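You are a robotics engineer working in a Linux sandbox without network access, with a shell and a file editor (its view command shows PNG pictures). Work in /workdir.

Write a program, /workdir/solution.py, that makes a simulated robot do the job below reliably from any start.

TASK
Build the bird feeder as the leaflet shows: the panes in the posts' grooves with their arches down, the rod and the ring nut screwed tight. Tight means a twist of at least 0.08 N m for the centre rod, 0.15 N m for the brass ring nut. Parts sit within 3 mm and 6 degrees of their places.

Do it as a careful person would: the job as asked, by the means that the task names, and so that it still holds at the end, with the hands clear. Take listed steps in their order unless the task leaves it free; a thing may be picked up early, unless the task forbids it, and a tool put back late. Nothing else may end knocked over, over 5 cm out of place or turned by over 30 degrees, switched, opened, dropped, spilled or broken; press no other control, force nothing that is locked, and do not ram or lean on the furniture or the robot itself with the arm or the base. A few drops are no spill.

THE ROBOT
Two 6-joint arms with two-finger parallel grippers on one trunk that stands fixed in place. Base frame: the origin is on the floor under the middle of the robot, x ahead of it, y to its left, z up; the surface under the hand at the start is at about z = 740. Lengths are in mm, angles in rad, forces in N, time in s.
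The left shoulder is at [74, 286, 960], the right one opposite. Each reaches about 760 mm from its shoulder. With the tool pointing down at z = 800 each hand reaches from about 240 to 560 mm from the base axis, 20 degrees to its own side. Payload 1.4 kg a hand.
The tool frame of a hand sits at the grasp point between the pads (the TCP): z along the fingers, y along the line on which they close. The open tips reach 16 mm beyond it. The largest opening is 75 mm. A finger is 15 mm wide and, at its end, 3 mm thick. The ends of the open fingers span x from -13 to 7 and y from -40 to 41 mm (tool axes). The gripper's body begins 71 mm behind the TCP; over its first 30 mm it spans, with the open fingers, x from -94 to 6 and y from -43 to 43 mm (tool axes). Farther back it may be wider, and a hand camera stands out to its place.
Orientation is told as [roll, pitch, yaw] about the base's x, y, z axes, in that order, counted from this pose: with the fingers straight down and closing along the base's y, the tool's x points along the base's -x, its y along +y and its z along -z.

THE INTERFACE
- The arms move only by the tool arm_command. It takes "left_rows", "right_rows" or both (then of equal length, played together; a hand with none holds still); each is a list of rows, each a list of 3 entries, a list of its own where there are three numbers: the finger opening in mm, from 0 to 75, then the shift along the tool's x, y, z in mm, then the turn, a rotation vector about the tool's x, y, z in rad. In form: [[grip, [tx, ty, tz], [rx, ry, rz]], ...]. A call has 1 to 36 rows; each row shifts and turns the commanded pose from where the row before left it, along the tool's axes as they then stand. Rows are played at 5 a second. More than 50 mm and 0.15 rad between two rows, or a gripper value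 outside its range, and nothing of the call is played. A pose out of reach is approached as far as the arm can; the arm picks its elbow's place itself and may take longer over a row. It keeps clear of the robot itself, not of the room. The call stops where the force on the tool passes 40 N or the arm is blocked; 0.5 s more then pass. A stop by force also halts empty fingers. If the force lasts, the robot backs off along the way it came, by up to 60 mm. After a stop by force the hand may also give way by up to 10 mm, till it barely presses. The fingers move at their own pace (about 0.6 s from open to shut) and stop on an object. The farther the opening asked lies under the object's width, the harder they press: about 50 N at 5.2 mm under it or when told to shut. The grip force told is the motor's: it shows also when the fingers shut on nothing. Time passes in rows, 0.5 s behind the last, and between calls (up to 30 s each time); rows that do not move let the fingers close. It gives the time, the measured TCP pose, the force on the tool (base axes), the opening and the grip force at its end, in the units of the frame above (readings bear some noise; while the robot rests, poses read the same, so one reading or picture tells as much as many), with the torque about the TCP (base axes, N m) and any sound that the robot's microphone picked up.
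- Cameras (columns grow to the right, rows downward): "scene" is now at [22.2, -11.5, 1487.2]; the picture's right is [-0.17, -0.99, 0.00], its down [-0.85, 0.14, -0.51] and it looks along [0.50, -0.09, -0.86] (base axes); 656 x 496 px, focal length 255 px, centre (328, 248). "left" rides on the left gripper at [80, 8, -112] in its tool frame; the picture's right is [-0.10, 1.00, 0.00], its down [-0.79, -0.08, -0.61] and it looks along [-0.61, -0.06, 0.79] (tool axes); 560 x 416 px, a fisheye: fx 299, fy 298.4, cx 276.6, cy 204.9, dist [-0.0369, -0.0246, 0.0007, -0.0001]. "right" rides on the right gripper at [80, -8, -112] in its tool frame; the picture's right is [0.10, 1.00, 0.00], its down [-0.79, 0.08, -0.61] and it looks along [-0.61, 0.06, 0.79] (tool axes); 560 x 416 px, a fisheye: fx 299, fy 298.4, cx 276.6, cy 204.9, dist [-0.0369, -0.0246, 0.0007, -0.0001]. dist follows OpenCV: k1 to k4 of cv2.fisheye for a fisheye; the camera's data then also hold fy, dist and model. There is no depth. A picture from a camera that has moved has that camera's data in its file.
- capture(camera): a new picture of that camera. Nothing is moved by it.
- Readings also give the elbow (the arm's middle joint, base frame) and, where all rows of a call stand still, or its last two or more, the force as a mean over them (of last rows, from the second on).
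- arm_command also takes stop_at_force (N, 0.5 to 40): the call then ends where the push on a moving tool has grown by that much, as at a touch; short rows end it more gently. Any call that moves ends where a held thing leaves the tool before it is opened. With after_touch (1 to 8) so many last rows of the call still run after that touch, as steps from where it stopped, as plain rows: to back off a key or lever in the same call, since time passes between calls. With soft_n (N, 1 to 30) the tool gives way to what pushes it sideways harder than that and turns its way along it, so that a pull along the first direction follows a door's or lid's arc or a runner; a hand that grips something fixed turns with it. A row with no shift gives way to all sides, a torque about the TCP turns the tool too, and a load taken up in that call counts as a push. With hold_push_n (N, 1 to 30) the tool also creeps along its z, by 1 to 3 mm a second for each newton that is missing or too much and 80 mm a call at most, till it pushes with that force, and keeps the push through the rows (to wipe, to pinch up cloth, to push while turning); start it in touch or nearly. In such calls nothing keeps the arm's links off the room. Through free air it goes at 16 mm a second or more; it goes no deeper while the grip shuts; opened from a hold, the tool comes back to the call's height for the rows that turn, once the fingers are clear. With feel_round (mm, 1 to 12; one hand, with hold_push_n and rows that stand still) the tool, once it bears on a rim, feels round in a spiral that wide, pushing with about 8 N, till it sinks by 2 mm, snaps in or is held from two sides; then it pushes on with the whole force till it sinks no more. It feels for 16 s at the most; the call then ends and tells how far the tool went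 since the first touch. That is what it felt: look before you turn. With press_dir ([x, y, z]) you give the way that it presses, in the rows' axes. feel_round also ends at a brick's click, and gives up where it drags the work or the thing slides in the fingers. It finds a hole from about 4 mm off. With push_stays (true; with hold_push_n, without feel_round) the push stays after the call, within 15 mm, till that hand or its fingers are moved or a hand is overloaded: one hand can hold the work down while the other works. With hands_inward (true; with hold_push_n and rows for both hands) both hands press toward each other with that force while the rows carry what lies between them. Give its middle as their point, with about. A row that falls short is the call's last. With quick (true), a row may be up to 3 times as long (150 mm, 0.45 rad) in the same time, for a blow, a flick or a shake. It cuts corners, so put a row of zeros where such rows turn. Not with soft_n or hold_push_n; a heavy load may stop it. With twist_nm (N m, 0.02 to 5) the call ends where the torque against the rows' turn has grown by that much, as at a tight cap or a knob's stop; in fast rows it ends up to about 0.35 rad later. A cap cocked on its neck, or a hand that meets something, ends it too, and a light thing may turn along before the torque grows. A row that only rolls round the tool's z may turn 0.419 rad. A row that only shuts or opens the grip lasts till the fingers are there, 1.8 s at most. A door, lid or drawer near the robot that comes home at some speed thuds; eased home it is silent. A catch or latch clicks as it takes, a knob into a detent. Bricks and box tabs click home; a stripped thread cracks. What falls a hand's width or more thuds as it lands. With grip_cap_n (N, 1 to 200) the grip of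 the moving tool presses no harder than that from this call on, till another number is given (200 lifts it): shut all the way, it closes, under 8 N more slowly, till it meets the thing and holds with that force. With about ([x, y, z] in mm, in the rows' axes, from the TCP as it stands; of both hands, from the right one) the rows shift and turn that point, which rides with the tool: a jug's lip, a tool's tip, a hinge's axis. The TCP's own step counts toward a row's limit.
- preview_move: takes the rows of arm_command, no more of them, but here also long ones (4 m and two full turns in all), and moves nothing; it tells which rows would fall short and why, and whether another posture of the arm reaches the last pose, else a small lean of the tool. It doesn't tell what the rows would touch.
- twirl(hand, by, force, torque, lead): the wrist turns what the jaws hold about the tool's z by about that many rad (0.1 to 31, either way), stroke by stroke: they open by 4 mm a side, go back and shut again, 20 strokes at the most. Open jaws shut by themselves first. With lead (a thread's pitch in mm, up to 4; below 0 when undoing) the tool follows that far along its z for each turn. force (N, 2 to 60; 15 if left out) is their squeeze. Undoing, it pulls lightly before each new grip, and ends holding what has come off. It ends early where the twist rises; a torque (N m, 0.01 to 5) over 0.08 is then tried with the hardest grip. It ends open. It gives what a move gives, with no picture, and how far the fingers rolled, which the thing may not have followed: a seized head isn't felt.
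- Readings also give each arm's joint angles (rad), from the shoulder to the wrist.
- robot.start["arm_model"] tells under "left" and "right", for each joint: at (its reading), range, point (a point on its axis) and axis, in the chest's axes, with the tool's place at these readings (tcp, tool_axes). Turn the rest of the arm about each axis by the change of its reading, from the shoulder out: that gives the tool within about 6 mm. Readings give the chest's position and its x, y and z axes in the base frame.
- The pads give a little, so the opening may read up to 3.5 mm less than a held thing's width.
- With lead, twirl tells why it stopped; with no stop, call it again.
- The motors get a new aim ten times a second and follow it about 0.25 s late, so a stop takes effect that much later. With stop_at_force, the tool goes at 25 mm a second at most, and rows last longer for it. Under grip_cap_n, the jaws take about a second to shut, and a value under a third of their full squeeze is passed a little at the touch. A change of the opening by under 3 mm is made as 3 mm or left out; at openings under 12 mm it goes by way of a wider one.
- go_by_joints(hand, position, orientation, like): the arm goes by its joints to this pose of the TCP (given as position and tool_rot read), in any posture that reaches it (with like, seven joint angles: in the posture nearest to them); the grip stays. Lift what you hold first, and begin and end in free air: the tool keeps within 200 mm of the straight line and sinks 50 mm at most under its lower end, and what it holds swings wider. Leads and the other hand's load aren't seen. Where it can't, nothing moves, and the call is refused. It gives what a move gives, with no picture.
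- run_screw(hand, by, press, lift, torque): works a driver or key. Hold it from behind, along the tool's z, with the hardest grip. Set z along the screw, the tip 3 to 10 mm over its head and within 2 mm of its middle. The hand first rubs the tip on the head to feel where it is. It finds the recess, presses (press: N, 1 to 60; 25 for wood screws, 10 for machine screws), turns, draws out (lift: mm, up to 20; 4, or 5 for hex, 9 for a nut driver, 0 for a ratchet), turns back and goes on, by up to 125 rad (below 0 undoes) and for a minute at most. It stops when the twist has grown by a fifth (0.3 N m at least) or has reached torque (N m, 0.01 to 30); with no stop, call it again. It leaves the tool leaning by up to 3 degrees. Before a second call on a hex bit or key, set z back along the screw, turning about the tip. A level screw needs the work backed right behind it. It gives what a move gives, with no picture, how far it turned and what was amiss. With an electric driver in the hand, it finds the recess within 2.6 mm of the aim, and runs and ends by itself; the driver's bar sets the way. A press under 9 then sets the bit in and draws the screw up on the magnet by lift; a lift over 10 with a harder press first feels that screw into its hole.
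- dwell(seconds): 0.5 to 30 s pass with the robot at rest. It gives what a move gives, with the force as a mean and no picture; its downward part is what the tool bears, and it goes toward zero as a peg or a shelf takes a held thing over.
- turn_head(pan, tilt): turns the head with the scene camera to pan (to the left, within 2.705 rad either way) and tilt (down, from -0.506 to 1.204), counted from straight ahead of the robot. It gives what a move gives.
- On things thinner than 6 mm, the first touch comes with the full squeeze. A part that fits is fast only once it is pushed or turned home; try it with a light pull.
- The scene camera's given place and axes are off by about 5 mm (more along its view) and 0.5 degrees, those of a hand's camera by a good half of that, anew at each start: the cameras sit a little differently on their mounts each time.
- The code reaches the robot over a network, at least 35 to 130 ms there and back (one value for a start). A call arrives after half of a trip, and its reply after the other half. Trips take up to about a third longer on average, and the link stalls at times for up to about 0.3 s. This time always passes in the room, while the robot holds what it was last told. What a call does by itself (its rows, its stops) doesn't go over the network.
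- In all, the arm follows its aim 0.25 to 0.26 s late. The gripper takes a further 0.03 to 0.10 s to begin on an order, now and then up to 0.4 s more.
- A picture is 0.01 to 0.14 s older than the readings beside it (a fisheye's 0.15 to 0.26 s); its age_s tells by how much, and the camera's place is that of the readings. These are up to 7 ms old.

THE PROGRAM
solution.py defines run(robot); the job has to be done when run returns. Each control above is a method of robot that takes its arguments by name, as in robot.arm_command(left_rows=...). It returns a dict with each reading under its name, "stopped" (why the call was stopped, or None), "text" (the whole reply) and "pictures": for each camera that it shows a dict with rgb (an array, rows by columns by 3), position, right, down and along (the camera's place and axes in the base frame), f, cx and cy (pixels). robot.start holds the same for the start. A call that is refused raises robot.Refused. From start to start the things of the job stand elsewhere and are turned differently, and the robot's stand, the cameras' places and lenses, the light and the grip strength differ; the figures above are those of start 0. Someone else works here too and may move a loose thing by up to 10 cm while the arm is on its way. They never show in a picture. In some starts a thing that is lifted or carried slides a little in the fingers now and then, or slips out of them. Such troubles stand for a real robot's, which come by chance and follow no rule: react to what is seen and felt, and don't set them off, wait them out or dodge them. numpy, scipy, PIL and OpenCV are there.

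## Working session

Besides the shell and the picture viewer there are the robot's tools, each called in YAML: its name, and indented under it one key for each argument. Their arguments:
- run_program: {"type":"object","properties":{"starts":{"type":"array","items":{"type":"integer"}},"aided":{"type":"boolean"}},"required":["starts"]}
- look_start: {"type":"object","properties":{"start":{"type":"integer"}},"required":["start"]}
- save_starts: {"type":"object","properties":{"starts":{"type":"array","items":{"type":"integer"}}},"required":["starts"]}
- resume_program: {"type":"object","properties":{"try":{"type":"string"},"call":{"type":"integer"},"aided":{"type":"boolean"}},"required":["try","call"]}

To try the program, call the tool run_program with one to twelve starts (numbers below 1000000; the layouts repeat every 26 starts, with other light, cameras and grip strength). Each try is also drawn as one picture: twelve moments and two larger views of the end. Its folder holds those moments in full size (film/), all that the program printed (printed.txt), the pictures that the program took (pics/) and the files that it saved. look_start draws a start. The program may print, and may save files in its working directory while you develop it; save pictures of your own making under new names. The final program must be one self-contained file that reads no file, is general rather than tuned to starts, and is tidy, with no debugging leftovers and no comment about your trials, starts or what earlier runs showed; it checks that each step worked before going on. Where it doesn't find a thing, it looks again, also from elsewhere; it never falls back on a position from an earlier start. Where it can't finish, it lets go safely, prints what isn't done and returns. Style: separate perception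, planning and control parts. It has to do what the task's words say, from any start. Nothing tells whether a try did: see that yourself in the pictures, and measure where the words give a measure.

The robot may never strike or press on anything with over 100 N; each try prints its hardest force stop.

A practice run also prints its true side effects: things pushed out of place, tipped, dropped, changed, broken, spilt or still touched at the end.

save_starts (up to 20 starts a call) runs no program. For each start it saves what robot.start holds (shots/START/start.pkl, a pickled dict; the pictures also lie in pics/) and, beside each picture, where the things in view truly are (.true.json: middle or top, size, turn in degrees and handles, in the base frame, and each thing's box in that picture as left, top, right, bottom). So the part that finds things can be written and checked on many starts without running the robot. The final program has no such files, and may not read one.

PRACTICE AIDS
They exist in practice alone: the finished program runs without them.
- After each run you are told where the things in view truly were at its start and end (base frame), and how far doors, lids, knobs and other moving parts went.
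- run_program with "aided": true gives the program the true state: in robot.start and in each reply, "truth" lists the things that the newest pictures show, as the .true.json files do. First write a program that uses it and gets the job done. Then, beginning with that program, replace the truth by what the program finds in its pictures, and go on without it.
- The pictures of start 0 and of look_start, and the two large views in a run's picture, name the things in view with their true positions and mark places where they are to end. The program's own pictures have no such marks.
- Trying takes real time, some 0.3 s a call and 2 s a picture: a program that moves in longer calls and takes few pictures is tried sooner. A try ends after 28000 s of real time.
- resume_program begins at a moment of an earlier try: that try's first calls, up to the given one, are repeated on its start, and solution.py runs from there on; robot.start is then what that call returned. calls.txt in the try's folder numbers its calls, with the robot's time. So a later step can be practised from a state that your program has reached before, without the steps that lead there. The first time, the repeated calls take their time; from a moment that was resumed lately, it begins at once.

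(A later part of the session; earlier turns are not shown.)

```bash
cd /workdir; cat src/j_grasp.py
```

```text
# ======================================================================================================================
# Planning: grasps
# ======================================================================================================================

BACK_OFF, TAKE_GAP, LEAVE_GAP, TURN_GAP, LIFT, TIPS_OVER = 35.0, 12.0, 8.0, 22.0, 12.0, 4.0
STROKE_STEP = 0.08


class Hold:
    """A way to hold a thing: the arm, the tool's pose in the thing's frame, and the width between the pads.

    The hand may come in with a slight lean, which the thing takes on as the fingers shut, and may at last press down
    by some mm. A rough hold is askew, and only serves to get a thing out of a tight place.
    """

    def __init__(self, arm, grasp, width, lean=0.0, press=0.0, rough=False):
        self.arm, self.grasp, self.width, self.lean, self.press, self.rough = arm, grasp, width, turn(X * lean), press, rough

    def tool(self, thing, back=0.0):
        return thing.world() @ self.grasp @ self.lean @ shift(0, 0, -back)


def strain(room):
    """The cost of a posture that keeps so far from the limits."""
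    return np.where(room > 0.03, 0.06 / np.maximum(room, 0.03), np.inf)


def tightness(clearance):
    return np.where(clearance > 0, 1 / (1 + np.maximum(clearance, 0) / 2), np.inf)


def still_room(world, without=()):
    """The obstacles that stay when the arms are out of the way."""
    nodes = [thing for thing in world.things if thing not in without and not world.holder(thing)]
    return Room(nodes + world.zones + [world.plate])


def grasp_costs(arm, room, kind, t, grasps, gaps, rise, past_it=True):
    """The cost of each grasp for taking or leaving a thing at pose t, from where it is lifted by rise.

    The hand has to come in along its z with the given gap, clear of all else and, with past_it, of the thing.
    """
    tools, gaps = (t @ grasps).reshape(-1, 4, 4), np.broadcast_to(gaps, grasps.shape[:-2]).ravel()
    stages = [tools, tools @ shift(0, 0, -BACK_OFF), moved_by(tools, rise * Z)]
    stages += [moved_by(tools, height * Z) for height in np.arange(35, rise - 10, 35)]
    postures, margins = arm.inverse(stages, 1)
    costs = strain(margins.min(0))
    with_thing = Room(room.nodes + [Node(t, None, kind.shape)]) if past_it else room
    for i, stage in enumerate(postures):
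        rows = np.flatnonzero(np.isfinite(costs))
        if len(rows):
            cost = tightness((with_thing if i < 2 else room).clearance(arm, stage[rows], gaps[rows]))
            costs[rows] += cost if i == 0 else 0.3 * cost
    return costs.reshape(grasps.shape[:-2])


def all_grasps(kind):
    """A kind's grasps in each of its spins."""
    return kind.spins[:, None] @ kind.grasps


def take_costs(world, thing, without=()):
    """The cost of each of a thing's grasps for each arm, and the lean that they call for: none, if there is a choice."""
    kind, room, choices = thing.kind, still_room(world, (thing, *without)), []
    neighbours = Room([node for node in room.nodes if not node.hangs_on(thing.parent)])
    for lean in (0.0, 0.09, -0.09) if kind is PANE else (0.0,):
        grasps = all_grasps(kind) @ turn(X * lean)
        costs = np.array([grasp_costs(arm, room, kind, thing.world(), grasps, kind.widths + TAKE_GAP, thing.depth + LIFT)
                          for arm in world.arms])
        for arm, table in zip(world.arms, costs):
            spin, i = np.nonzero(np.isfinite(table))
            shut = hand_parts(arm, thing.world() @ grasps[spin, i], kind.widths[i])
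            table[spin, i] += np.clip(2 - np.min([neighbours.gaps(*part) for part in shut], 0) / 4, 0, 3)
        choices.append((costs + kind.costs + 5 * abs(lean), lean))
        if choices[0][0].min() < 2:
            break
    return min(choices, key=lambda choice: choice[0].min())


def seat_costs(world, arm, thing, seat, grasps, widths):
    """The cost of each of some grasps for putting a thing into a seat, in each of the spins that it may have there."""
    kind = thing.kind
    t = world.base.world() @ seat @ shift(0, 0, kind.fall)
    costs = grasp_costs(arm, still_room(world, [thing]), kind, t, kind.seat_spins[:, None] @ grasps,
                        widths + LEAVE_GAP, kind.entry - kind.fall + LIFT, False)
    if kind.thread:
        onward = np.maximum.accumulate([np.roll(costs, i, 0) for i in range(9)])
        costs = onward[2] + 0.25 * np.isinf(onward).sum(0)
    return costs


def cheapest(costs):
    return np.unravel_index(np.argmin(costs), np.shape(costs))


def plan_seating(world, arm, seats):
    """The cheapest of some seats for what an arm holds: (cost, seat, the thing's pose in it)."""
    thing = arm.held
    costs = [seat_costs(world, arm, thing, seat, inv(thing.t)[None], arm.gap)[:, 0] for seat in seats]
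    i, spin = cheapest(costs)
    return costs[i][spin], seats[i], seats[i] @ thing.kind.seat_spins[spin]


def seating_options(world, arm, thing, seats):
    """The cost of each of a kind's grasps for putting a thing in the best of some seats."""
    kind = thing.kind
    return np.min([seat_costs(world, arm, thing, seat, kind.grasps, kind.widths) for seat in seats], (0, 1))


def plan_stroke(room, arm, thing, tool, gap):
    """The postures that turn a tool clockwise round an upright thing, as far as it goes."""
    angles = np.arange(0, 3.5, STROKE_STEP)
    postures, margins = arm.inverse([spun(tool, thing.world()[:3, 3], -angle) for angle in angles])
    clear = room.clearance(arm, postures, gap)
    bad = (margins < 0.031) | (clear < min(1, clear[0] - 1)) | np.r_[False, np.abs(np.diff(postures, axis=0)).max(1) > 0.5]
    return postures[:max(bad.argmax(), 1)] if bad.any() else postures


def plan_screwing(world, thing):
    """The hold on a thing that stands on its thread from which the longest strokes can be made."""
    thread, room, choices = thing.kind.thread, still_room(world, [thing]), []
    for arm, spin in itertools.product(world.arms, spins(24)):
        tool = thing.world() @ spin @ thread.grasp
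        postures = plan_stroke(room, arm, thing, tool, thread.width + TURN_GAP)
        cost = 3 * strain(arm.room(postures)).max() + 5 * (arm.inverse(tool @ shift(0, 0, -BACK_OFF))[1] < 0.01)
        if len(postures) > 6 and np.isfinite(cost):
            choices.append((cost - len(postures), Hold(arm, spin @ thread.grasp, thread.width)))
    if not choices:
        raise Trouble("no way to turn the " + thing.name)
    return min(choices, key=first)[1]


def arm_nodes(arm, q, gap):
    """An arm's parts as they would stand in some posture."""
    frames = arm.frames(q[None])
    parts = hand_parts(arm, frames[6], gap) + [(arm.joints[i].shape, frames[i]) for i in (1, 2, 3)]
    return [Node(poses[0], None, shape) for shape, poses in parts]


def hands_apart(hold, taker, grasps, widths):
    """How far a second hand keeps from one that holds a thing, while the one comes in and the other leaves."""
    tools = np.array([hold.grasp, hold.grasp @ shift(0, 0, -BACK_OFF / 2)])
    parts = hand_parts(hold.arm, tools, [hold.width, hold.width + LEAVE_GAP])
    giver = Room([Node(t, None, shape) for shape, poses in parts for t in poses])
    return np.min([giver.gaps(shape, poses) for back in (0, BACK_OFF / 2)
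                   for shape, poses in hand_parts(taker, grasps @ shift(0, 0, -back), widths + TAKE_GAP)], 0)


def plan_hand_over(world, thing, hold, wishes, rng):
    """Where and how the other hand takes a thing over; wishes are the costs of the kind's grasps for it.

    Gives (cost, the giver's posture, the taker's hold), or None.
    """
    kind, giver, taker = thing.kind, hold.arm, world.other(hold.arm)
    spin, index = np.nonzero(np.broadcast_to(np.isfinite(wishes), all_grasps(kind).shape[:2]))
    if not len(index):
        return None
    grasps, widths = all_grasps(kind)[spin, index], kind.widths[index]
    costs = (wishes + kind.costs + kind.shallow)[index] + 3 * tightness(hands_apart(hold, taker, grasps, widths) - 2) - 0.4
    costs += 1 + grasps[:, :3, 2] @ hold.grasp[:3, 2]
    best = np.argsort(costs)[:min(40, np.isfinite(costs).sum())]
    if not len(best):
        return None
    grasps, widths, costs = grasps[best], widths[best], costs[best]

    count = 500
    tools = np.tile(pose(), (count, 1, 1))
    tools[:, :3, 3] = rng.uniform((280, -220, 850), (580, 220, 1080), (count, 3))
    angles = rng.uniform((-2.0, 0.0, -2.0), (0.3, 1.7, 2.0), (count, 3)) * (giver.side, -1, 1)
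    tools[:, :3, :3] = Rotation.from_euler("ZYZ", angles).as_matrix() @ TOOL_DOWN
    giving, margins = giver.inverse([tools, tools @ shift(0, 0, -BACK_OFF)], 1)
    away = np.linalg.norm(tools[:, :2, 3] - world.base.world()[:2, 3], axis=1)
    own = strain(margins.min(0)) + np.clip((190 - away) / 100, 0, 1) + (tools[:, 2, 3] - 850) / 400
    room = still_room(world, [thing])
    rows = np.flatnonzero(np.isfinite(own))
    rows = rows[room.clearance(giver, giving[0, rows], hold.width, (kind.shape, inv(hold.grasp))) > 20]
    taken = (tools[rows] @ inv(hold.grasp))[:, None] @ grasps
    taking, margins = taker.inverse([taken, taken @ shift(0, 0, -BACK_OFF)], 1)
    total = own[rows, None] + costs + strain(margins.min(0))
    for i, j in zip(*np.unravel_index(np.argsort(total, None)[:min(60, np.isfinite(total).sum())], total.shape)):
        limbs = Room(arm_nodes(giver, giving[0, rows[i]], hold.width)[4:] + room.nodes)
        if limbs.clearance(taker, taking[:, i, j], widths[j] + TAKE_GAP).min() > 20:
            return total[i, j], giving[0, rows[i]], Hold(taker, grasps[j], widths[j])
    return None


def relay_options(world, arm, thing, wishes):
    """The cost of each of a kind's grasps for the other hand, if an arm is then to take the thing back as it wishes."""
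    kind, costs = thing.kind, [np.full(len(wishes), np.inf)]
    for spin, i in itertools.product(kind.spins[::len(kind.spins) // 4 + 1], np.argsort(wishes + kind.costs)[:18:3]):
        if np.isfinite(wishes[i]):
            hold = Hold(arm, spin @ kind.grasps[i], kind.widths[i])
            apart = hands_apart(hold, world.other(arm), kind.grasps, kind.widths)
            costs.append(wishes[i] + 1 + kind.grasps[:, :3, 2] @ hold.grasp[:3, 2] + tightness(apart - 4))
    return np.min(costs, 0)


def plan_take(world, thing, seats, rng):
    """How to take a thing: so that it can go straight to a seat, else by a hand-over, else anyhow. None if not at all."""
    kind = thing.kind
    takes, lean = take_costs(world, thing)

    def hold(choice):
        return Hold(world.arms[choice[0]], all_grasps(kind)[choice[1:]], kind.widths[choice[2]], lean, kind.presses[choice[2]])

    if not np.isfinite(takes).any():
        return None
    if seats:
        wishes = np.array([seating_options(world, arm, thing, seats) for arm in world.arms])
        direct = takes + wishes[:, None]
        if direct.min() < 4.5:
            return hold(cheapest(direct))
        choices = [(direct.min(), cheapest(direct))]
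        onward = [relay_options(world, arm, thing, wish) for arm, wish in zip(world.arms, wishes)][::-1]
        varied = takes + rng.uniform(0, 0.5, takes.shape) + np.minimum(onward, 9)[:, None]
        for choice in zip(*np.unravel_index(np.argsort(varied, None)[:min(6, np.isfinite(takes).sum())], takes.shape)):
            over = plan_hand_over(world, thing, hold(choice), wishes[1 - choice[0]], rng)
            if over:
                choices.append((takes[choice] + over[0], choice))
        if np.isfinite(min(choices, key=first)[0]):
            return hold(min(choices, key=first)[1])
        takes += np.where(np.isfinite(wishes.min(1)), 0, 2)[:, None, None]
    return hold(cheapest(takes))


def plan_rough_take(world, thing, rng):
    """A rough hold on a thing that lies within easy reach but where none of its grasps has room; or None."""
    kind, t, room, count = thing.kind, thing.world(), still_room(world, [thing]), 30000
    index, changes = rng.integers(len(kind.grasps), size=count), rng.uniform(-1, 1, (count, 4))
    askew = turned_by(pose(), changes[:, :3] * (0.55, 0.15, 0.45), vec(1, 0, 13))
    grasps = rng.choice(kind.spins, count) @ kind.grasps[index] @ moved_by(askew, np.outer(1.5 * changes[:, 3] - 1, Z))
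    rows = np.flatnonzero((t @ grasps)[:, 2, 2] < -0.4)[:5000]
    costs = kind.costs[index[rows]] + np.linalg.norm(changes[rows, :3] * (2, 0, 2), axis=1) - 0.5 * changes[rows, 3]
    costs = [costs + grasp_costs(arm, room, kind, t, grasps[rows], kind.widths[index[rows]] + TAKE_GAP, thing.depth + LIFT)
             + (np.inf if norm((thing.middle() - arm.foot)[:2]) > 600 else 0) for arm in world.arms]
    if not np.isfinite(costs).any():
        return None
    arm, row = cheapest(costs)
    i = index[rows[row]]
    return Hold(world.arms[arm], grasps[rows[row]], kind.widths[i], press=kind.presses[i], rough=True)


def plan_pairing(world, things, seats):
    """The seat for the first of some like things, chosen so that all of them can be put in with the least trouble."""
    kind = things[0].kind
    takes = np.array([take_costs(world, thing, things[:i])[0].min(1) for i, thing in enumerate(things)])
    puts = np.array([[seating_options(world, arm, things[0], [seat]) for arm in world.arms] for seat in seats])
    direct = (takes[:, None] + puts).min((2, 3))
    handed = 4 + (takes.min(2)[:, None] + (puts + kind.costs).min(2)[:, ::-1]).min(2)
    costs = np.minimum(np.minimum(direct, handed), 15)
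    order = min(itertools.permutations(range(len(seats)), len(things)), key=lambda way: costs[range(len(way)), way].sum())
    return seats[order[0]]


def plan_spot(world, arm, keep_off, rng):
    """A free place on the table, in easy reach, where an arm can put down what it holds; keep_off is a Room.

    Where the hand can't get so low, the thing is set down on its edge, to tip over from there.
    """
    thing, room = arm.held, still_room(world, [arm.held])
    brink, grasp = 25 + thing.shape.radius, inv(thing.t)
    spots = rng.uniform((215, world.sides[0] + brink, -PI), (620, world.sides[1] - brink, PI), (3000, 3))
    spots = np.array([flat(x, y, TABLE, yaw) for x, y, yaw in spots])
    rests = [rest @ spin for rest, _ in thing.kind.rests for spin in thing.kind.spins]
    rest = min(rests, key=lambda t: (t @ grasp)[2, 2].round(1))
    for tip in np.arange(0, 1.6, 0.25):
        poses = spots @ thing.kind.resting(turn(tip * unit(cross((rest @ grasp)[:3, 2], -Z))) @ rest)
        costs = strain(arm.inverse(poses @ grasp, 1)[1])
        poses, costs = poses[np.isfinite(costs)], costs[np.isfinite(costs)]
        costs += np.linalg.norm(poses[:, :2, 3] - thing.middle()[:2], axis=1) / 300
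        costs += np.maximum(np.linalg.norm(poses[:, :2, 3] - arm.foot[:2], axis=1) - 380, 0) / 100
        free = np.minimum(room.gaps(thing.shape, poses), keep_off.gaps(thing.shape, poses))
        costs += np.where(free > 13, (Room.FAR - free) / 5, np.inf)
        for i in np.argsort(costs)[:min(100, np.isfinite(costs).sum())]:
            if grasp_costs(arm, room, thing.kind, moved_by(poses[i], 3 * Z), grasp[None], arm.gap + 16, 40, False)[0] < 3:
                return poses[i]
    raise Trouble("no free place for the " + thing.name)


def height_of(thing):
    return carry(thing.world(), thing.shape.corners)[:, 2].max() - TABLE


def nearer_arm(world, point):
    return min(world.arms, key=lambda arm: norm(point - arm.foot))


def plan_pull(world, arm, thing):
    """The way over the table to where an arm gets at a thing more easily: not too far out, and clear of others."""
    room, t = still_room(world, [thing]), thing.world()
    pulls = (spins(24)[:, None, :3, 0] * vec(25, 45, 70, 100, 130)[:, None]).reshape(-1, 3)
    gaps = np.array([room.gaps(thing.shape, moved_by(t, share * pulls)) for share in np.linspace(0, 1, 9)])
    ends = thing.middle() + pulls
    costs = np.abs(np.linalg.norm((ends - arm.foot)[:, :2], axis=1) - 380) + 0.3 * np.linalg.norm(pulls, axis=1) - 4 * gaps[-1]
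    costs += 30 * np.maximum(np.minimum(gaps[0], 9) - 1 - gaps.min(0), 0)
    costs += np.maximum((280, world.sides[0] + 40) - ends[:, :2], 0).sum(1)
    return pulls[costs.argmin()]


def leaning_tools(arm, point, leans, count, rng):
    """Tool poses that lean from an arm towards a point, by an angle in some range, and are rolled anyhow."""
    angles = rng.uniform((-0.6, -leans[1], -PI), (0.6, -leans[0], PI), (count, 3))
    angles[:, 0] += math.atan2(*(point - arm.foot)[1::-1])
    tools = np.tile(pose(), (count, 1, 1))
    tools[:, :3, :3] = Rotation.from_euler("ZYZ", angles).as_matrix() @ TOOL_DOWN
    return tools


def rear_of(thing, back):
    """The place on the table just behind the middle of a thing."""
    outline = carry(thing.world(), thing.shape.beads[:, :3])
    middle = outline.mean(0)
    behind = ((outline - middle) @ back + thing.shape.beads[:, 3])[np.abs(cross(outline - middle, back)[:, 2]) < 15]
    return vec(*middle[:2], TABLE) + behind.max(initial=0) * back


def plan_sweep(arm, rooms, tools, costs, way, gap, load=None):
    """The best of some tool poses to come down to and to go along a way from: (cost, pose, the clear part of the way).

    The first of two Rooms counts for coming down, the other for going along.
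    """
    shares = np.linspace(min(35 / norm(way), 1), 1, 4)
    postures, margins = arm.inverse([moved_by(tools, by) for by in (30 * Z, 0 * Z, *np.outer(shares, way))], 1)
    costs = costs + strain(margins[:3].min(0))
    rows = np.argsort(costs)[:min(len(tools) // 3, np.isfinite(costs).sum())]
    if not len(rows):
        return np.inf, None, way
    clear = np.array([rooms[i > 1].clearance(arm, stage[rows], gap, load) for i, stage in enumerate(postures)])
    stages = np.maximum.accumulate(3 * tightness(clear) + strain(margins[:, rows]))[2:]
    costs = costs[rows] + stages + 2 * (1 - shares[:, None])
    length, row = cheapest(costs)
    return costs[length, row], tools[rows[row]], shares[length] * way


def plan_draw(world, arm, thing, rng):
    """How the tips of a shut hand draw a thing along, from just over where they touch; gives what plan_sweep does.

    They go down behind it, or on top of one that is thin or has a hollow there.
    """
    pull, count, rooms = plan_pull(world, arm, thing), 2000, [still_room(world, [thing])] * 2
    if thing.kind in (PANE, WASHER, NUT, CONE, CUP):
        beads = carry(thing.world(), thing.shape.beads[:, :3])
        costs = np.linalg.norm((beads - beads.mean(0))[:, :2], axis=1) / 5 + (beads[:, 2].max() - beads[:, 2]) / 2
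        chosen = rng.choice(np.argsort(costs)[:40], count)
        points, costs, way = beads[chosen], costs[chosen], pull + 10 * unit(pull)
    else:
        leads, rooms[0] = rng.uniform(5, 20, count), still_room(world)
        points, costs, way = rear_of(thing, -unit(pull)) - np.outer(leads, unit(pull)), leads / 10, pull + 20 * unit(pull)
    tools = leaning_tools(arm, thing.middle(), (0.0, 1.15), count, rng)
    tips = np.array(FINGERTIP) @ tools[:, :3, :3].transpose(0, 2, 1)
    tools[:, :3, 3] = points + TIPS_OVER * Z - tips[np.arange(count), tips[..., 2].argmin(1)]
    return plan_sweep(arm, rooms, tools, costs + tools[:, 2, 2], way, 0.0)


def plan_rake(world, hold, stick, thing, rng):
    """How a part in a hand goes down behind a thing and draws it nearer; gives what plan_sweep does."""
    arm, beads, count, load = hold.arm, stick.shape.beads, 600, (stick.shape, inv(hold.grasp))
    pull = plan_pull(world, arm, thing)
    back = -unit(pull)
    rear = rear_of(thing, back)
    tools = leaning_tools(arm, rear, (0.4, 1.7), count, rng)
    points = carry(load[1], beads[:, :3]) @ tools[:, :3, :3].transpose(0, 2, 1)
    low = (points[..., 2] - beads[:, 3]).argmin(1)
    tips = points[np.arange(count), low]
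    tools[:, :3, 3] = rear + 2.5 * Z + 12 * back + beads[low, 3:] * (back + Z) - tips
    costs = np.maximum((points @ back).max(1) - tips @ back - 8, 0) / 10 + (TABLE + 100 - tools[:, 2, 3]) / 40
    rooms = still_room(world, [stick]), still_room(world, [stick, thing])
    return plan_sweep(arm, rooms, tools, costs, pull - 12 * back, hold.width, load)


def plan_stick(world, thing, rng):
    """Another loose part, and the hold on it, with which a thing can be raked; or None."""
    choices = [(np.inf, None, None)]
    for stick in world.of_kind(PERCH, NUT):
        if stick is not thing and stick.seat is None and not thing.parent and min(choices, key=first)[0] > 3:
            kind, takes = stick.kind, take_costs(world, stick)[0]
            takes += rng.uniform(0, 0.3, takes.shape) - np.abs(kind.grasps[:, 0, 3]) / 60
            for arm, costs in zip(world.arms, takes):
                for i in zip(*np.unravel_index(np.argsort(costs, None)[:min(5, np.isfinite(costs).sum())], costs.shape)):
                    hold = Hold(arm, all_grasps(kind)[i], kind.widths[i[1]])
                    choices.append((costs[i] + plan_rake(world, hold, stick, thing, rng)[0], stick, hold))
    cost, stick, hold = min(choices, key=first)
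    return (stick, hold) if np.isfinite(cost) else None
```

```bash
cd /workdir; cat src/m_drive.py; cat tmp/ed.py; cat tmp/ev.sh; cat tmp/lg.sh
```

```text
# ======================================================================================================================
# Control: playing paths as rows
# ======================================================================================================================

class Driver:
    """Moves the arms along paths of postures and keeps track of what they were last told."""

    DRAG = vec(3, 5, 2.4, 2.2, 1.5, 1) / 1000

    def __init__(self, robot, world):
        self.robot, self.world = robot, world
        self.aims = {arm: arm.q.copy() for arm in world.arms}
        self.grips = {arm: 75.0 for arm in world.arms}
        self.reply = robot.start

    def _rows(self, arm, postures):
        rows, before = [], self.aims[arm]
        for q in postures:
            for count in itertools.count(1):
                stops = np.linspace(before, q, count + 1)
                tools = arm.forward(stops, nominal=True)
                ways = np.array([offset(a, b) for a, b in zip(tools, tools[1:])])
                if (np.linalg.norm(ways.reshape(-1, 2, 3), axis=2) < (49.5, 0.149)).all():
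                    break
            rows += [(stop, [self.grips[arm], way[:3].tolist(), way[3:].tolist()]) for stop, way in zip(stops[1:], ways)]
            before = q
        return rows

    def play(self, arm, postures, **options):
        """Plays postures, one to a row; raises Trouble if the arm was stopped or could not follow."""
        rows = self._rows(arm, postures)
        for begin in range(0, len(rows), 36):
            stops, part = zip(*rows[begin:begin + 36])
            try:
                load, self.reply = arm.held, self.robot.arm_command(**{arm.name + "_rows": list(part)}, **options)
            except self.robot.Refused as refusal:
                raise Trouble("a move was refused: %s" % refusal) from refusal
            self.world.read(self.reply)
            self.aims[arm] = stops[-1]
            short = re.search("out of reach|would meet[^.\n]*", self.reply["text"])
            cause = self.reply["stopped"] or (short and short.group()) or (load is not arm.held and "it lost its load")
            if cause:
                self.aims[arm] = arm.q.copy()
                raise Trouble("the %s arm stopped: %s" % (arm.name, cause))

    def _finish(self, arm, postures):
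        """Plays a path through free air and comes to rest; what the arm then lags beyond its friction is an offset."""
        lead = self._led(arm, postures, 1.0)[-1] - postures[-1]
        self.play(arm, np.vstack([postures, postures[-1], postures[-1]]))
        self.aims[arm] = arm.q + np.clip(self.aims[arm] - arm.q, lead - 0.6 * self.DRAG, lead + 0.6 * self.DRAG)

    def go(self, arm, goal, without=()):
        """Goes to a posture by a clear route; an arm that is stopped goes a little way back."""
        room = room_for(self.world, arm, without)
        gap = arm.gap if arm.held else max(arm.gap, self.grips[arm])
        legs = plan_route(room, arm, self.aims[arm], goal, gap, load_of(arm))
        rows = np.vstack([paced(arm, postures, np.clip(10 + 2.2 * clear, 12, 46)) for postures, clear in legs])
        try:
            self._finish(arm, rows)
        except Trouble:
            self.play(arm, rows[:travel(rows, arm.q).argmin()][::-1][:4])
            raise

    def _led(self, arm, postures, gain=6.0):
        """Postures to ask for so that the joints, which lag by their friction, go through the given ones."""
        steps = np.diff(np.vstack([arm.q, postures]), axis=0)
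        lead, led = np.clip(self.aims[arm] - arm.q, -self.DRAG, self.DRAG), []
        for q, change in zip(postures, steps):
            lead = np.clip(lead + gain * change, -self.DRAG, self.DRAG)
            led.append(q + lead)
        return np.array(led)

    def follow(self, arm, postures, top, push=None, **options):
        """Goes along a dense path of postures, pushing with some force on what is in the way."""
        rows = self._led(arm, paced(arm, postures, top))
        if push is not None:
            rows += [arm.jacobian(q).T @ np.r_[push / 1000, 0, 0, 0] / arm.STIFFNESS for q in rows]
        self.play(arm, np.vstack([rows, rows[-1]]), **options)

    def glide(self, arm, goal, top=20.0, push=None):
        """Takes the tool straight to a pose."""
        self.follow(arm, straight(arm, arm.tool.world(), goal), top, push)

    def glide_freely(self, arm, goal, top=20.0):
        """Glides through free air; by as much as the arm misses the pose, this move and later ones are put right."""
        for _ in range(2):
            postures = straight(arm, arm.tool.world(), goal)
            self.follow(arm, postures, top)
            self.aims[arm] = self.aims[arm] + 0.7 * (arm.q - postures[-1])
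            if norm((arm.tool.world() - goal)[:3, 3]) < 4:
                return

    def sink(self, arm, tools, wind_up=0.0):
        """Goes through tool poses, one to a row, with each joint led the way it turns as the tool sinks.

        wind_up, one for each row, first sets the joints back, so that all come to the end from that side.
        """
        postures, margins = arm.inverse(tools)
        if margins.min() < -0.01:
            raise Trouble("out of the %s arm's reach" % arm.name)
        sense = np.where(np.linalg.solve(arm.jacobian(postures[-1]), np.r_[-Z, 0, 0, 0]) < -1e-4, -1, 1)
        rows = postures + sense * (self.DRAG - np.reshape(wind_up, (-1, 1)) * (self.DRAG + 0.008))
        self.play(arm, np.vstack([rows, rows[-1]]))

    def grip(self, arm, opening, force=200.0):
        self.grips[arm] = float(np.clip(opening, 0, 75))
        self.play(arm, [self.aims[arm]], grip_cap_n=force)

    def twist(self, arm):
        """The torque that works against a hand that turns clockwise, as seen from above."""
        return self.reply[arm.name + "_moment"][2]

    def turn_head(self, pan, tilt):
        self.world.read(self.robot.turn_head(pan=pan, tilt=tilt))

    def look(self, name):
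        return self.world.view(name, self.robot.capture(camera=name)["pictures"][name])
def _p(p): return '/workdir/'+p if '.' in p else '/workdir/src/'+p+'.py'
def sub(p,old,new,cnt=1):
    p=_p(p); s=open(p).read(); assert old in s,(p,old[:60]); open(p,'w').write(s.replace(old,new,cnt))
def cut(p,a,b,new):
    p=_p(p); s=open(p).read(); i=s.index(a); j=s.index(b,i) if b else len(s); open(p,'w').write(s[:i]+new+s[j:])
#!/bin/bash
# ev.sh RUN FROM TO: events only
awk -v a=$2 -v b=$3 '$1+0>=a && $1+0<=b' /workdir/runs/$1/dev.txt | grep "DROP\|LIKELY\| take \|grip (0\|TROUBLE\|hand_over\|rake \|CHECK\|CYCLE\|review\|put_down\| find \|approach$\|search" | grep -v File | sed -E 's/^ *([0-9]+) +[0-9.]+ +/\1 /; s/ +/ /g; s/\[ /[/g; s/\.( |\])/\1/g; s/ F .*//; s/hand_over ([a-z]+) \[[^]]*\]/hand_over \1/; s/grip \(0,[0-9.]+\)/shut/' | cut -c1-110
#!/bin/bash
# lg.sh RUN FROM TO [extra exclude]
awk -v a=$2 -v b=$3 '$1+0>=a && $1+0<=b' /workdir/runs/$1/dev.txt | grep -v "fit \(post rack\|pane rack\|perch block\|rod block\)\|glide off" | grep -v "${4:-XXXX}" | sed -E 's/^ *([0-9]+) +[0-9.]+ +/\1 /; s/ +/ /g; s/\[ /[/g; s/\.( |\])/\1/g' | cut -c1-120
```

```bash
cd /workdir/tmp; ./lg.sh 031_start12 626 715 "fit base" | head -120
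```

```text
628 LIKELY pane 5 shots share 0.84 merit 385 lead 154 [405 -186 742] [0 -1 0]
628 bring pane ([0 45 25])
628 take right[-28 -18 4]z[0 0.96 0.3 ] pane
628 close_on right[-28 -18 4]z[0 0.96 0.3 ] pane
630 fit pane R n109 sh0.68/0.56 su0 d[0 0.2 0.1][3 2 -4]
633 grip (0,200.00) right tcp[386.6 -234.2 760.8] gap0.0 F 41.7 M 0.03 0.03 spring 0.01
633 let_go right 24.00
634 grip (32.00) right tcp[387.1 -232.8 757.9] gap31.9 F 0.1 M 0.03 0.02 spring 0.0
635 TROUBLE the fingers shut to 0 mm on the pane
635 AGAIN the fingers shut to 0 mm on the pane
635 bring pane ([0 45 25])
635 find pane right
637 fit pane R n106 sh0.88/0.85 su23 d[-23.5 -0.4 2 ][-5 18 -2]
637 fit pane R n106 sh0.88/0.85 su0 d[1.2 -0.1 1.5][-2 -15 -7]
637 take right[28 -18 4]z[0 0.96 0.3 ] pane
637 close_on right[28 -18 4]z[0 0.96 0.3 ] pane
639 fit pane R n105 sh0.65/0.54 su1 d[0.2 0.1 -0.1][3 -0 6]
642 grip (0,200.00) right tcp[413.1 -228.8 758.2] gap0.0 F 41.9 M -0.01 0.01 spring 0.01
642 let_go right 24.00
643 grip (32.00) right tcp[419.6 -227.3 758.4] gap31.9 F 0.0 M 0.01 0.03 spring 0.01
644 TROUBLE the fingers shut to 0 mm on the pane
644 AGAIN the fingers shut to 0 mm on the pane
644 find pane
644 track_down pane
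648 LIKELY pane 2 shots share 0.69 merit 106 lead 69 [380 -184 742] [-0.01 -1 0.01]
654 LIKELY pane 5 shots share 0.72 merit 283 lead 150 [379 -184 742] [-0.01 -1 -0 ]
654 bring pane ([0 45 25])
654 take right[28 -18 2]z[0 0.9 0.43] pane
654 close_on right[28 -18 2]z[0 0.9 0.43] pane
656 fit+ base R n122 sh0.69/0.65 su0 d[-1.1 0.4 0.5][0 -1 7]
656 fit pane R n109 sh0.75/0.69 su0 d[-0.3 0.3 0.1][5 1 1]
659 let_go right 24.00
660 grip (32.00) right tcp[413 -228.8 759.2] gap31.9 F 0.0 M 0.01 0.0 spring 0.02
661 TROUBLE the right arm stopped: stopped in row 1 (right hand): the force on the tool passed its limit at 40 N (the re
661 AGAIN the right arm stopped: stopped in row 1 (right hand): the force on the tool passed its limit at 40 N (the read
661 find pane
661 track_down pane
665 LIKELY pane 2 shots share 0.88 merit 191 lead 85 [380 -181 742] [0.02 1 0 ]
671 LIKELY pane 5 shots share 0.84 merit 399 lead 168 [380 -180 742] [0.02 1 -0 ]
671 bring pane ([0 45 25])
671 take right[-28 18 4]z[0 -0.96 0.3 ] pane
671 close_on right[-28 18 4]z[0 -0.96 0.3 ] pane
673 fit pane R n106 sh0.59/0.53 su0 d[0.3 -0.1 0 ][-3 -4 -1]
676 grip (0,200.00) right tcp[414.1 -221.6 758.3] gap0.0 F 41.6 M 0.03 0.01 spring 0.03
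676 let_go right 24.00
677 grip (32.00) right tcp[415.7 -221.2 758.3] gap31.9 F 0.5 M 0.01 0.02 spring 0.01
678 TROUBLE the fingers shut to 0 mm on the pane
678 AGAIN the fingers shut to 0 mm on the pane
678 find pane
678 track_down pane
682 LIKELY pane 2 shots share 0.80 merit 145 lead 59 [372 -180 742] [-0.02 -1 0 ]
688 LIKELY pane 5 shots share 0.80 merit 343 lead 154 [372 -180 742] [-0.02 -1 -0 ]
688 bring pane ([0 45 25])
688 take right[28 -18 4]z[0 0.96 0.3 ] pane
688 close_on right[28 -18 4]z[0 0.96 0.3 ] pane
690 fit pane R n102 sh0.68/0.58 su0 d[-0.5 0.2 0.2][4 4 3]
693 grip (0,200.00) right tcp[407.2 -222.9 759.7] gap0.0 F 41.7 M 0.01 0.03 spring 0.02
693 let_go right 24.00
694 grip (32.00) right tcp[408.4 -222.7 757.8] gap31.9 F 0.1 M 0.03 0.01 spring 0.01
695 TROUBLE the fingers shut to 0 mm on the pane
695 AGAIN the fingers shut to 0 mm on the pane
695 find pane
695 track_down pane
699 LIKELY pane 2 shots share 0.70 merit 101 lead 57 [369 -176 742] [-0.02 -1 0 ]
705 LIKELY pane 5 shots share 0.77 merit 292 lead 137 [369 -176 742] [-0.02 -1 0.01]
705 bring pane ([0 45 25])
705 take right[28 -18 2]z[0 0.9 0.43] pane
705 close_on right[28 -18 2]z[0 0.9 0.43] pane
707 fit pane R n103 sh0.77/0.69 su0 d[0.2 0.2 0.6][5 1 1]
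710 let_go right 24.00
711 grip (32.00) right tcp[399.6 -222.6 760.3] gap31.9 F 0.1 M 0.01 0.03 spring 0.02
712 TROUBLE the right arm stopped: stopped in row 1 (right hand): the force on the tool passed its limit at 40 N (the re
712 Traceback (most recent call last):
712 CHECKPOINT cycle
712 CYCLE pane
712 find pane
712 track_down pane
```

```bash
cd /workdir; grep -n "" src/c_things.py | sed -n 1,215p
```

```text
1:
2:
3:# Each part's origin is the middle of the face that it sits on when it is built in; z is up.
4:FLOOR, RIM, RECESS, BASE_STUD = 25.0, 39.0, 10.0, 10.0
5:POST_LENGTH, TENON, POST_AT = 100.0, 10.0, 45.0
6:ROD_LENGTH, ROD_STUD = 161.0, 25.0
7:FRAME_HEIGHT, ROOF_HEIGHT, ROOF_PLUG, WASHER_HEIGHT, PIN = 12.0, 53.5, 8.0, 9.5, 11.0
8:EAVE = FLOOR + POST_LENGTH + FRAME_HEIGHT
9:RIDGE, SHOULDER, TIP = EAVE + ROOF_HEIGHT, FLOOR + ROD_LENGTH, FLOOR + ROD_LENGTH + ROD_STUD
10:UPRIGHT, LYING = 0.0, PI / 2
11:SKIMMING = 17.0
12:SIDES = (-1, 1)
13:CORNERS = tuple(itertools.product(SIDES, SIDES))
14:
15:
16:def base_shape():
17:    s = Shape("wood", 14)
18:    s.box((-120, -90, 0), (120, 90, FLOOR))
19:    s.cone(pose(), FLOOR, 3, FLOOR + BASE_STUD, 3, None)
20:    for k in SIDES:
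21:        s.box((-120, k * 76, FLOOR), (120, k * 90, RIM))
22:        s.box((k * 106, -90, FLOOR), (k * 120, 90, RIM))
23:        s.bore(shift(k * 82, 0, FLOOR), 18.8, 1.0)
24:    for k, m in CORNERS:
25:        s.bore(shift(k * 113, m * 35, RIM), 3.5, 1.0)
26:        s.bore(shift(k * 35, m * 83, RIM), 3.5, 1.0)
27:        s.mortise(k * POST_AT, m * POST_AT, FLOOR, 4.7, 1.0)
28:    s.square(0, 0, RIM, 120, 90, pitch=7.7)
29:    s.square(0, 0, RIM, 106, 76, True, pitch=7.7)
30:    return s.done()
31:
32:
33:def holder_shape(long, wide, high, holes=(), bore=0.0, chamfer=0.0):
34:    """A wooden holder that is screwed to the table."""
35:    s = Shape("wood")
36:    s.box((-long, -wide, 0), (long, wide, high))
37:    s.square(0, 0, high, long, wide, pitch=5.1)
38:    for x, y in holes:
39:        s.bore(shift(x, y, high), bore, chamfer)
40:    return s.done()
41:
42:
43:def rod_shape(radius=6.85, length=ROD_LENGTH):
44:    s = Shape("steel", 5)
45:    s.cone(pose(), 0, radius, length, radius, ANY, (False, True))
46:    s.cone(pose(), length, 2.8, length + ROD_STUD, 2.8, ANY, (False, True))
47:    return s.done()
48:
49:
50:def cone_shape():
51:    s = Shape("yellow")
52:    s.cone(pose(), 0, 31.3, 24, 13, ends=(True, False))
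53:    s.cone(pose(), 24, 13, 37.7, 13, ends=(False, True))
54:    s.bore(shift(0, 0, 37.7), 7.6)
55:    return s.done()
56:
57:
58:def cup_shape(radius=17.4, high=33.6, inner=15.3):
59:    s = Shape("blue")
60:    s.cone(pose(), 0, radius, high, radius)
61:    s.bore(shift(0, 0, high), inner)
62:    return s.done()
63:
64:
65:def post_shape(half=7.85):
66:    """A post; its grooves face along +x and +y, and widen at the top."""
67:    s = Shape("red", 5)
68:    s.box((-half, -half, 0), (half, half, POST_LENGTH), SKIN, 3.1)
69:    s.box((-3.9, -3.9, 0.7 - TENON), (3.9, 3.9, 0), SKIN, 2.3)
70:    s.box((-3.9, -3.9, POST_LENGTH), (3.9, 3.9, POST_LENGTH + TENON - 0.7), SKIN, 2.3)
71:    for (d, e), k in itertools.product(((X, Y), (Y, X)), SIDES):
72:        for wide, low, high, pitch in ((2.2, 0.5, 88, 5.3), (3.25, 91, 100, 2.3)):
73:            s.line(half * d + wide * k * e + low * Z, half * d + wide * k * e + high * Z, d, -k * e, LIT, pitch)
74:    return s.done()
75:
76:
77:def pane_shape(half=40.0, high=98.0, arch=17.0):
78:    s = Shape("glass", 6)
79:    s.box((-half, -1.5, arch), (half, 1.5, high))
80:    outline = [vec(-half, 0, 0), vec(-half, 0, high), vec(half, 0, high), vec(half, 0, 0)]
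81:    outline += [arch * vec(math.cos(a), 0, math.sin(a)) for a in np.linspace(0, PI, 7)]
82:    for k in SIDES:
83:        s.box((k * arch, -1.5, 0), (k * half, 1.5, arch))
84:        for a, b in zip(outline, outline[1:] + outline[:1]):
85:            s.line(a + 1.5 * k * Y, b + 1.5 * k * Y, cross(b - a, Y), k * Y, SKIN, 3.1)
86:    return s.done()
87:
88:
89:def frame_shape():
90:    s = Shape("wood")
91:    for k in SIDES:
92:        s.box((-58, k * 30, 0), (58, k * 58, FRAME_HEIGHT))
93:        s.box((k * 30, -58, 0), (k * 58, 58, FRAME_HEIGHT))
94:    s.edges_of_box((-58, -58, 0), (58, 58, FRAME_HEIGHT), SKIN, 8.3)
95:    s.square(0, 0, FRAME_HEIGHT, 58, 58, pitch=6.1)
96:    s.square(0, 0, FRAME_HEIGHT, 30, 30, True, 5.1)
97:    for k, m in CORNERS:
98:        s.mortise(k * POST_AT, m * POST_AT, FRAME_HEIGHT, 4.7, 0.9)
99:    return s.done()
100:
101:
102:def perch_shape(half=49.0, radius=6.0, high=20.0, leg=5.15):
103:    s = Shape("green", 5)
104:    s.cone(pose(Z * high, rot(Y * PI / 2)), -half, radius, half, radius)
105:    for k in SIDES:
106:        s.cone(shift(k * 35, 0, 0), 0, leg, high - radius, leg, ends=(True, False))
107:        s.cone(shift(k * 35, 0, 0), -PIN, 3, 0, 3, None)
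108:    return s.done()
109:
110:
111:def roof_shape():
112:    s = Shape("green", 12)
113:    rings = [[(k * r, m * r, z) for k, m in ((1, 1), (-1, 1), (-1, -1), (1, -1))]
114:             for r, z in ((80, 0), (80, 3.5), (12, 38.7))]
115:    s.solid(np.vstack(rings))
116:    s.box((-29, -29, -ROOF_PLUG), (29, 29, 0))
117:    slopes = [rot(Z * i * PI / 2) @ vec(35.2, 0, 68) for i in range(5)]
118:    for i in range(4):
119:        s.line(rings[0][i - 1], rings[0][i], -Z, slopes[i] * (1, 1, 0), SKIN, 5.1)
120:        s.line(rings[1][i - 1], rings[1][i], slopes[i], slopes[i] * (1, 1, 0), SKIN, 5.1)
121:        s.line(rings[1][i], rings[2][i], slopes[i], slopes[i + 1], SKIN, 5.1)
122:    s.grain = 5
123:    s.cone(pose(), 38.7, 13.75, ROOF_HEIGHT, 13.75, ANY, (False, True))
124:    s.bore(shift(0, 0, ROOF_HEIGHT), 7.8)
125:    return s.done()
126:
127:
128:def washer_shape(radius=16.8, high=WASHER_HEIGHT):
129:    s = Shape("copper", 5)
130:    s.cone(pose(), 0, radius, high, radius)
131:    s.bore(shift(0, 0, high), 3.5)
132:    return s.done()
133:
134:
135:def nut_shape(radius=12.4, high=17.6, middle=31.0, ring=11.0, wire=2.2):
136:    """The ring nut; its ring lies in the plane y = 0."""
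137:    s = Shape("brass", 5)
138:    s.cone(pose(), 0, radius, high, radius)
139:    s.bore(turn(X * PI), 3.2)
140:    centres = [vec(ring * math.sin(a), 0, middle + ring * math.cos(a)) for a in np.arange(13) * PI / 6]
141:    for a, b in zip(centres, centres[1:]):
142:        s.cone(pose(a, rotation_onto(Z, b - a)), 0, wire, norm(b - a), wire, ends=(False, False))
143:    return s.done()
144:
145:
146:def joined_shape(shape, poses):
147:    """The solids of several like things as one shape."""
148:    s = Shape(shape.colour)
149:    for t, (_, corners, _) in itertools.product(poses, shape.solids):
150:        s.solid(carry(t, corners))
151:    return s.done()
152:
153:
154:def zone_shape(low, high):
155:    s = Shape("dark")
156:    s.box(low, high)
157:    return s.done()
158:
159:
160:def spins(count):
161:    return np.array([turn(Z * a) for a in np.linspace(0, 2 * PI, count, endpoint=False)])
162:
163:
164:def from_above(height):
165:    return pose(Z * height, TOOL_DOWN) @ shift(2, 0, 0)
166:
167:
168:# How a thing is turned: with which grasp, and to which twist (N m).
169:Thread = collections.namedtuple("Thread", "grasp width twist")
170:
171:
172:class Kind:
173:    """What is known of a sort of thing beforehand: its shape, how it may lie, and how it may be gripped.
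174:
175:    folds tells in how many steps round its z it looks the same (0: in any). A rest is a pose in which it stays on the
176:    table, and the turn after which that looks the same; the first is the usual one. The twins are the turns, end over
177:    end and in so many rolls round its z, after which its outline is much the same.
178:    """
179:
180:    def __init__(self, name, shape, folds, squeeze=200.0, rests=(UPRIGHT,), rolls=1):
181:        self.name, self.shape, self.folds, self.squeeze = name, shape, folds, squeeze
182:        self.spins = self.seat_spins = spins(folds or 24)
183:        self.twins = turned_by(spins(rolls)[:, None], np.outer((0, PI), X), shape.middle).reshape(-1, 4, 4)
184:        self.rests = [(self.resting(turn(X * tip)), 2 * PI if tip else folds and 2 * PI / folds) for tip in rests]
185:        self.stances = np.array([t @ twin for t in [pose()] + [rest for rest, _ in self.rests] for twin in self.twins])
186:        self.widths = self.costs = self.shallow = self.presses = np.zeros(0)
187:        self.grasps, self.thread = np.zeros((0, 4, 4)), None
188:
189:    def fits(self, catches, play, span=0.0, mate=None, entry=0.0, fall=0.0):
190:        """How it goes in: straight down from the height entry, onto things of the kind mate, till the height fall.
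191:
192:        It may catch at the heights in catches, unless its points at span from its axis are within play (x, y).
193:        It is lined up at the height hover, where it is still free to move.
194:        """
195:        self.catches, self.play, self.span, self.mate = catches, vec(*play), span, mate
196:        self.entry, self.fall = max(entry, *catches), fall
197:        self.hover = self.entry if mate is not None and mate.thread else catches[0]
198:
199:    def screws(self, lead_in, thread):
200:        """Its thread takes hold once it has gone on by lead_in."""
201:        self.thread, self.seat_spins = thread, spins(24)
202:        self.fall = self.entry - lead_in
203:
204:    def apart(self, a, b):
205:        """How far its middle lies apart in two poses, and how far it is turned, its symmetry aside."""
206:        angles = [norm(offset(a, b @ spin)[3:]) for spin in self.spins] if self.folds else [angle_between(a[:3, 2], b[:3, 2])]
207:        return norm(carry(a - b, self.shape.middle)), min(angles)
208:
209:    def settled(self, t):
210:        """A pose turned round the middle into the nearest of the stances that it may have on a level face."""
211:        ups = self.stances[:, 2, :3]
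212:        return turned_by(t, rotvec(rotation_onto(ups[(ups @ t[2, :3]).argmax()], t[2, :3])), self.shape.middle)
213:
214:    def resting(self, t):
215:        return shift(0, 0, -carry(t, self.shape.corners)[:, 2].min()) @ t
```

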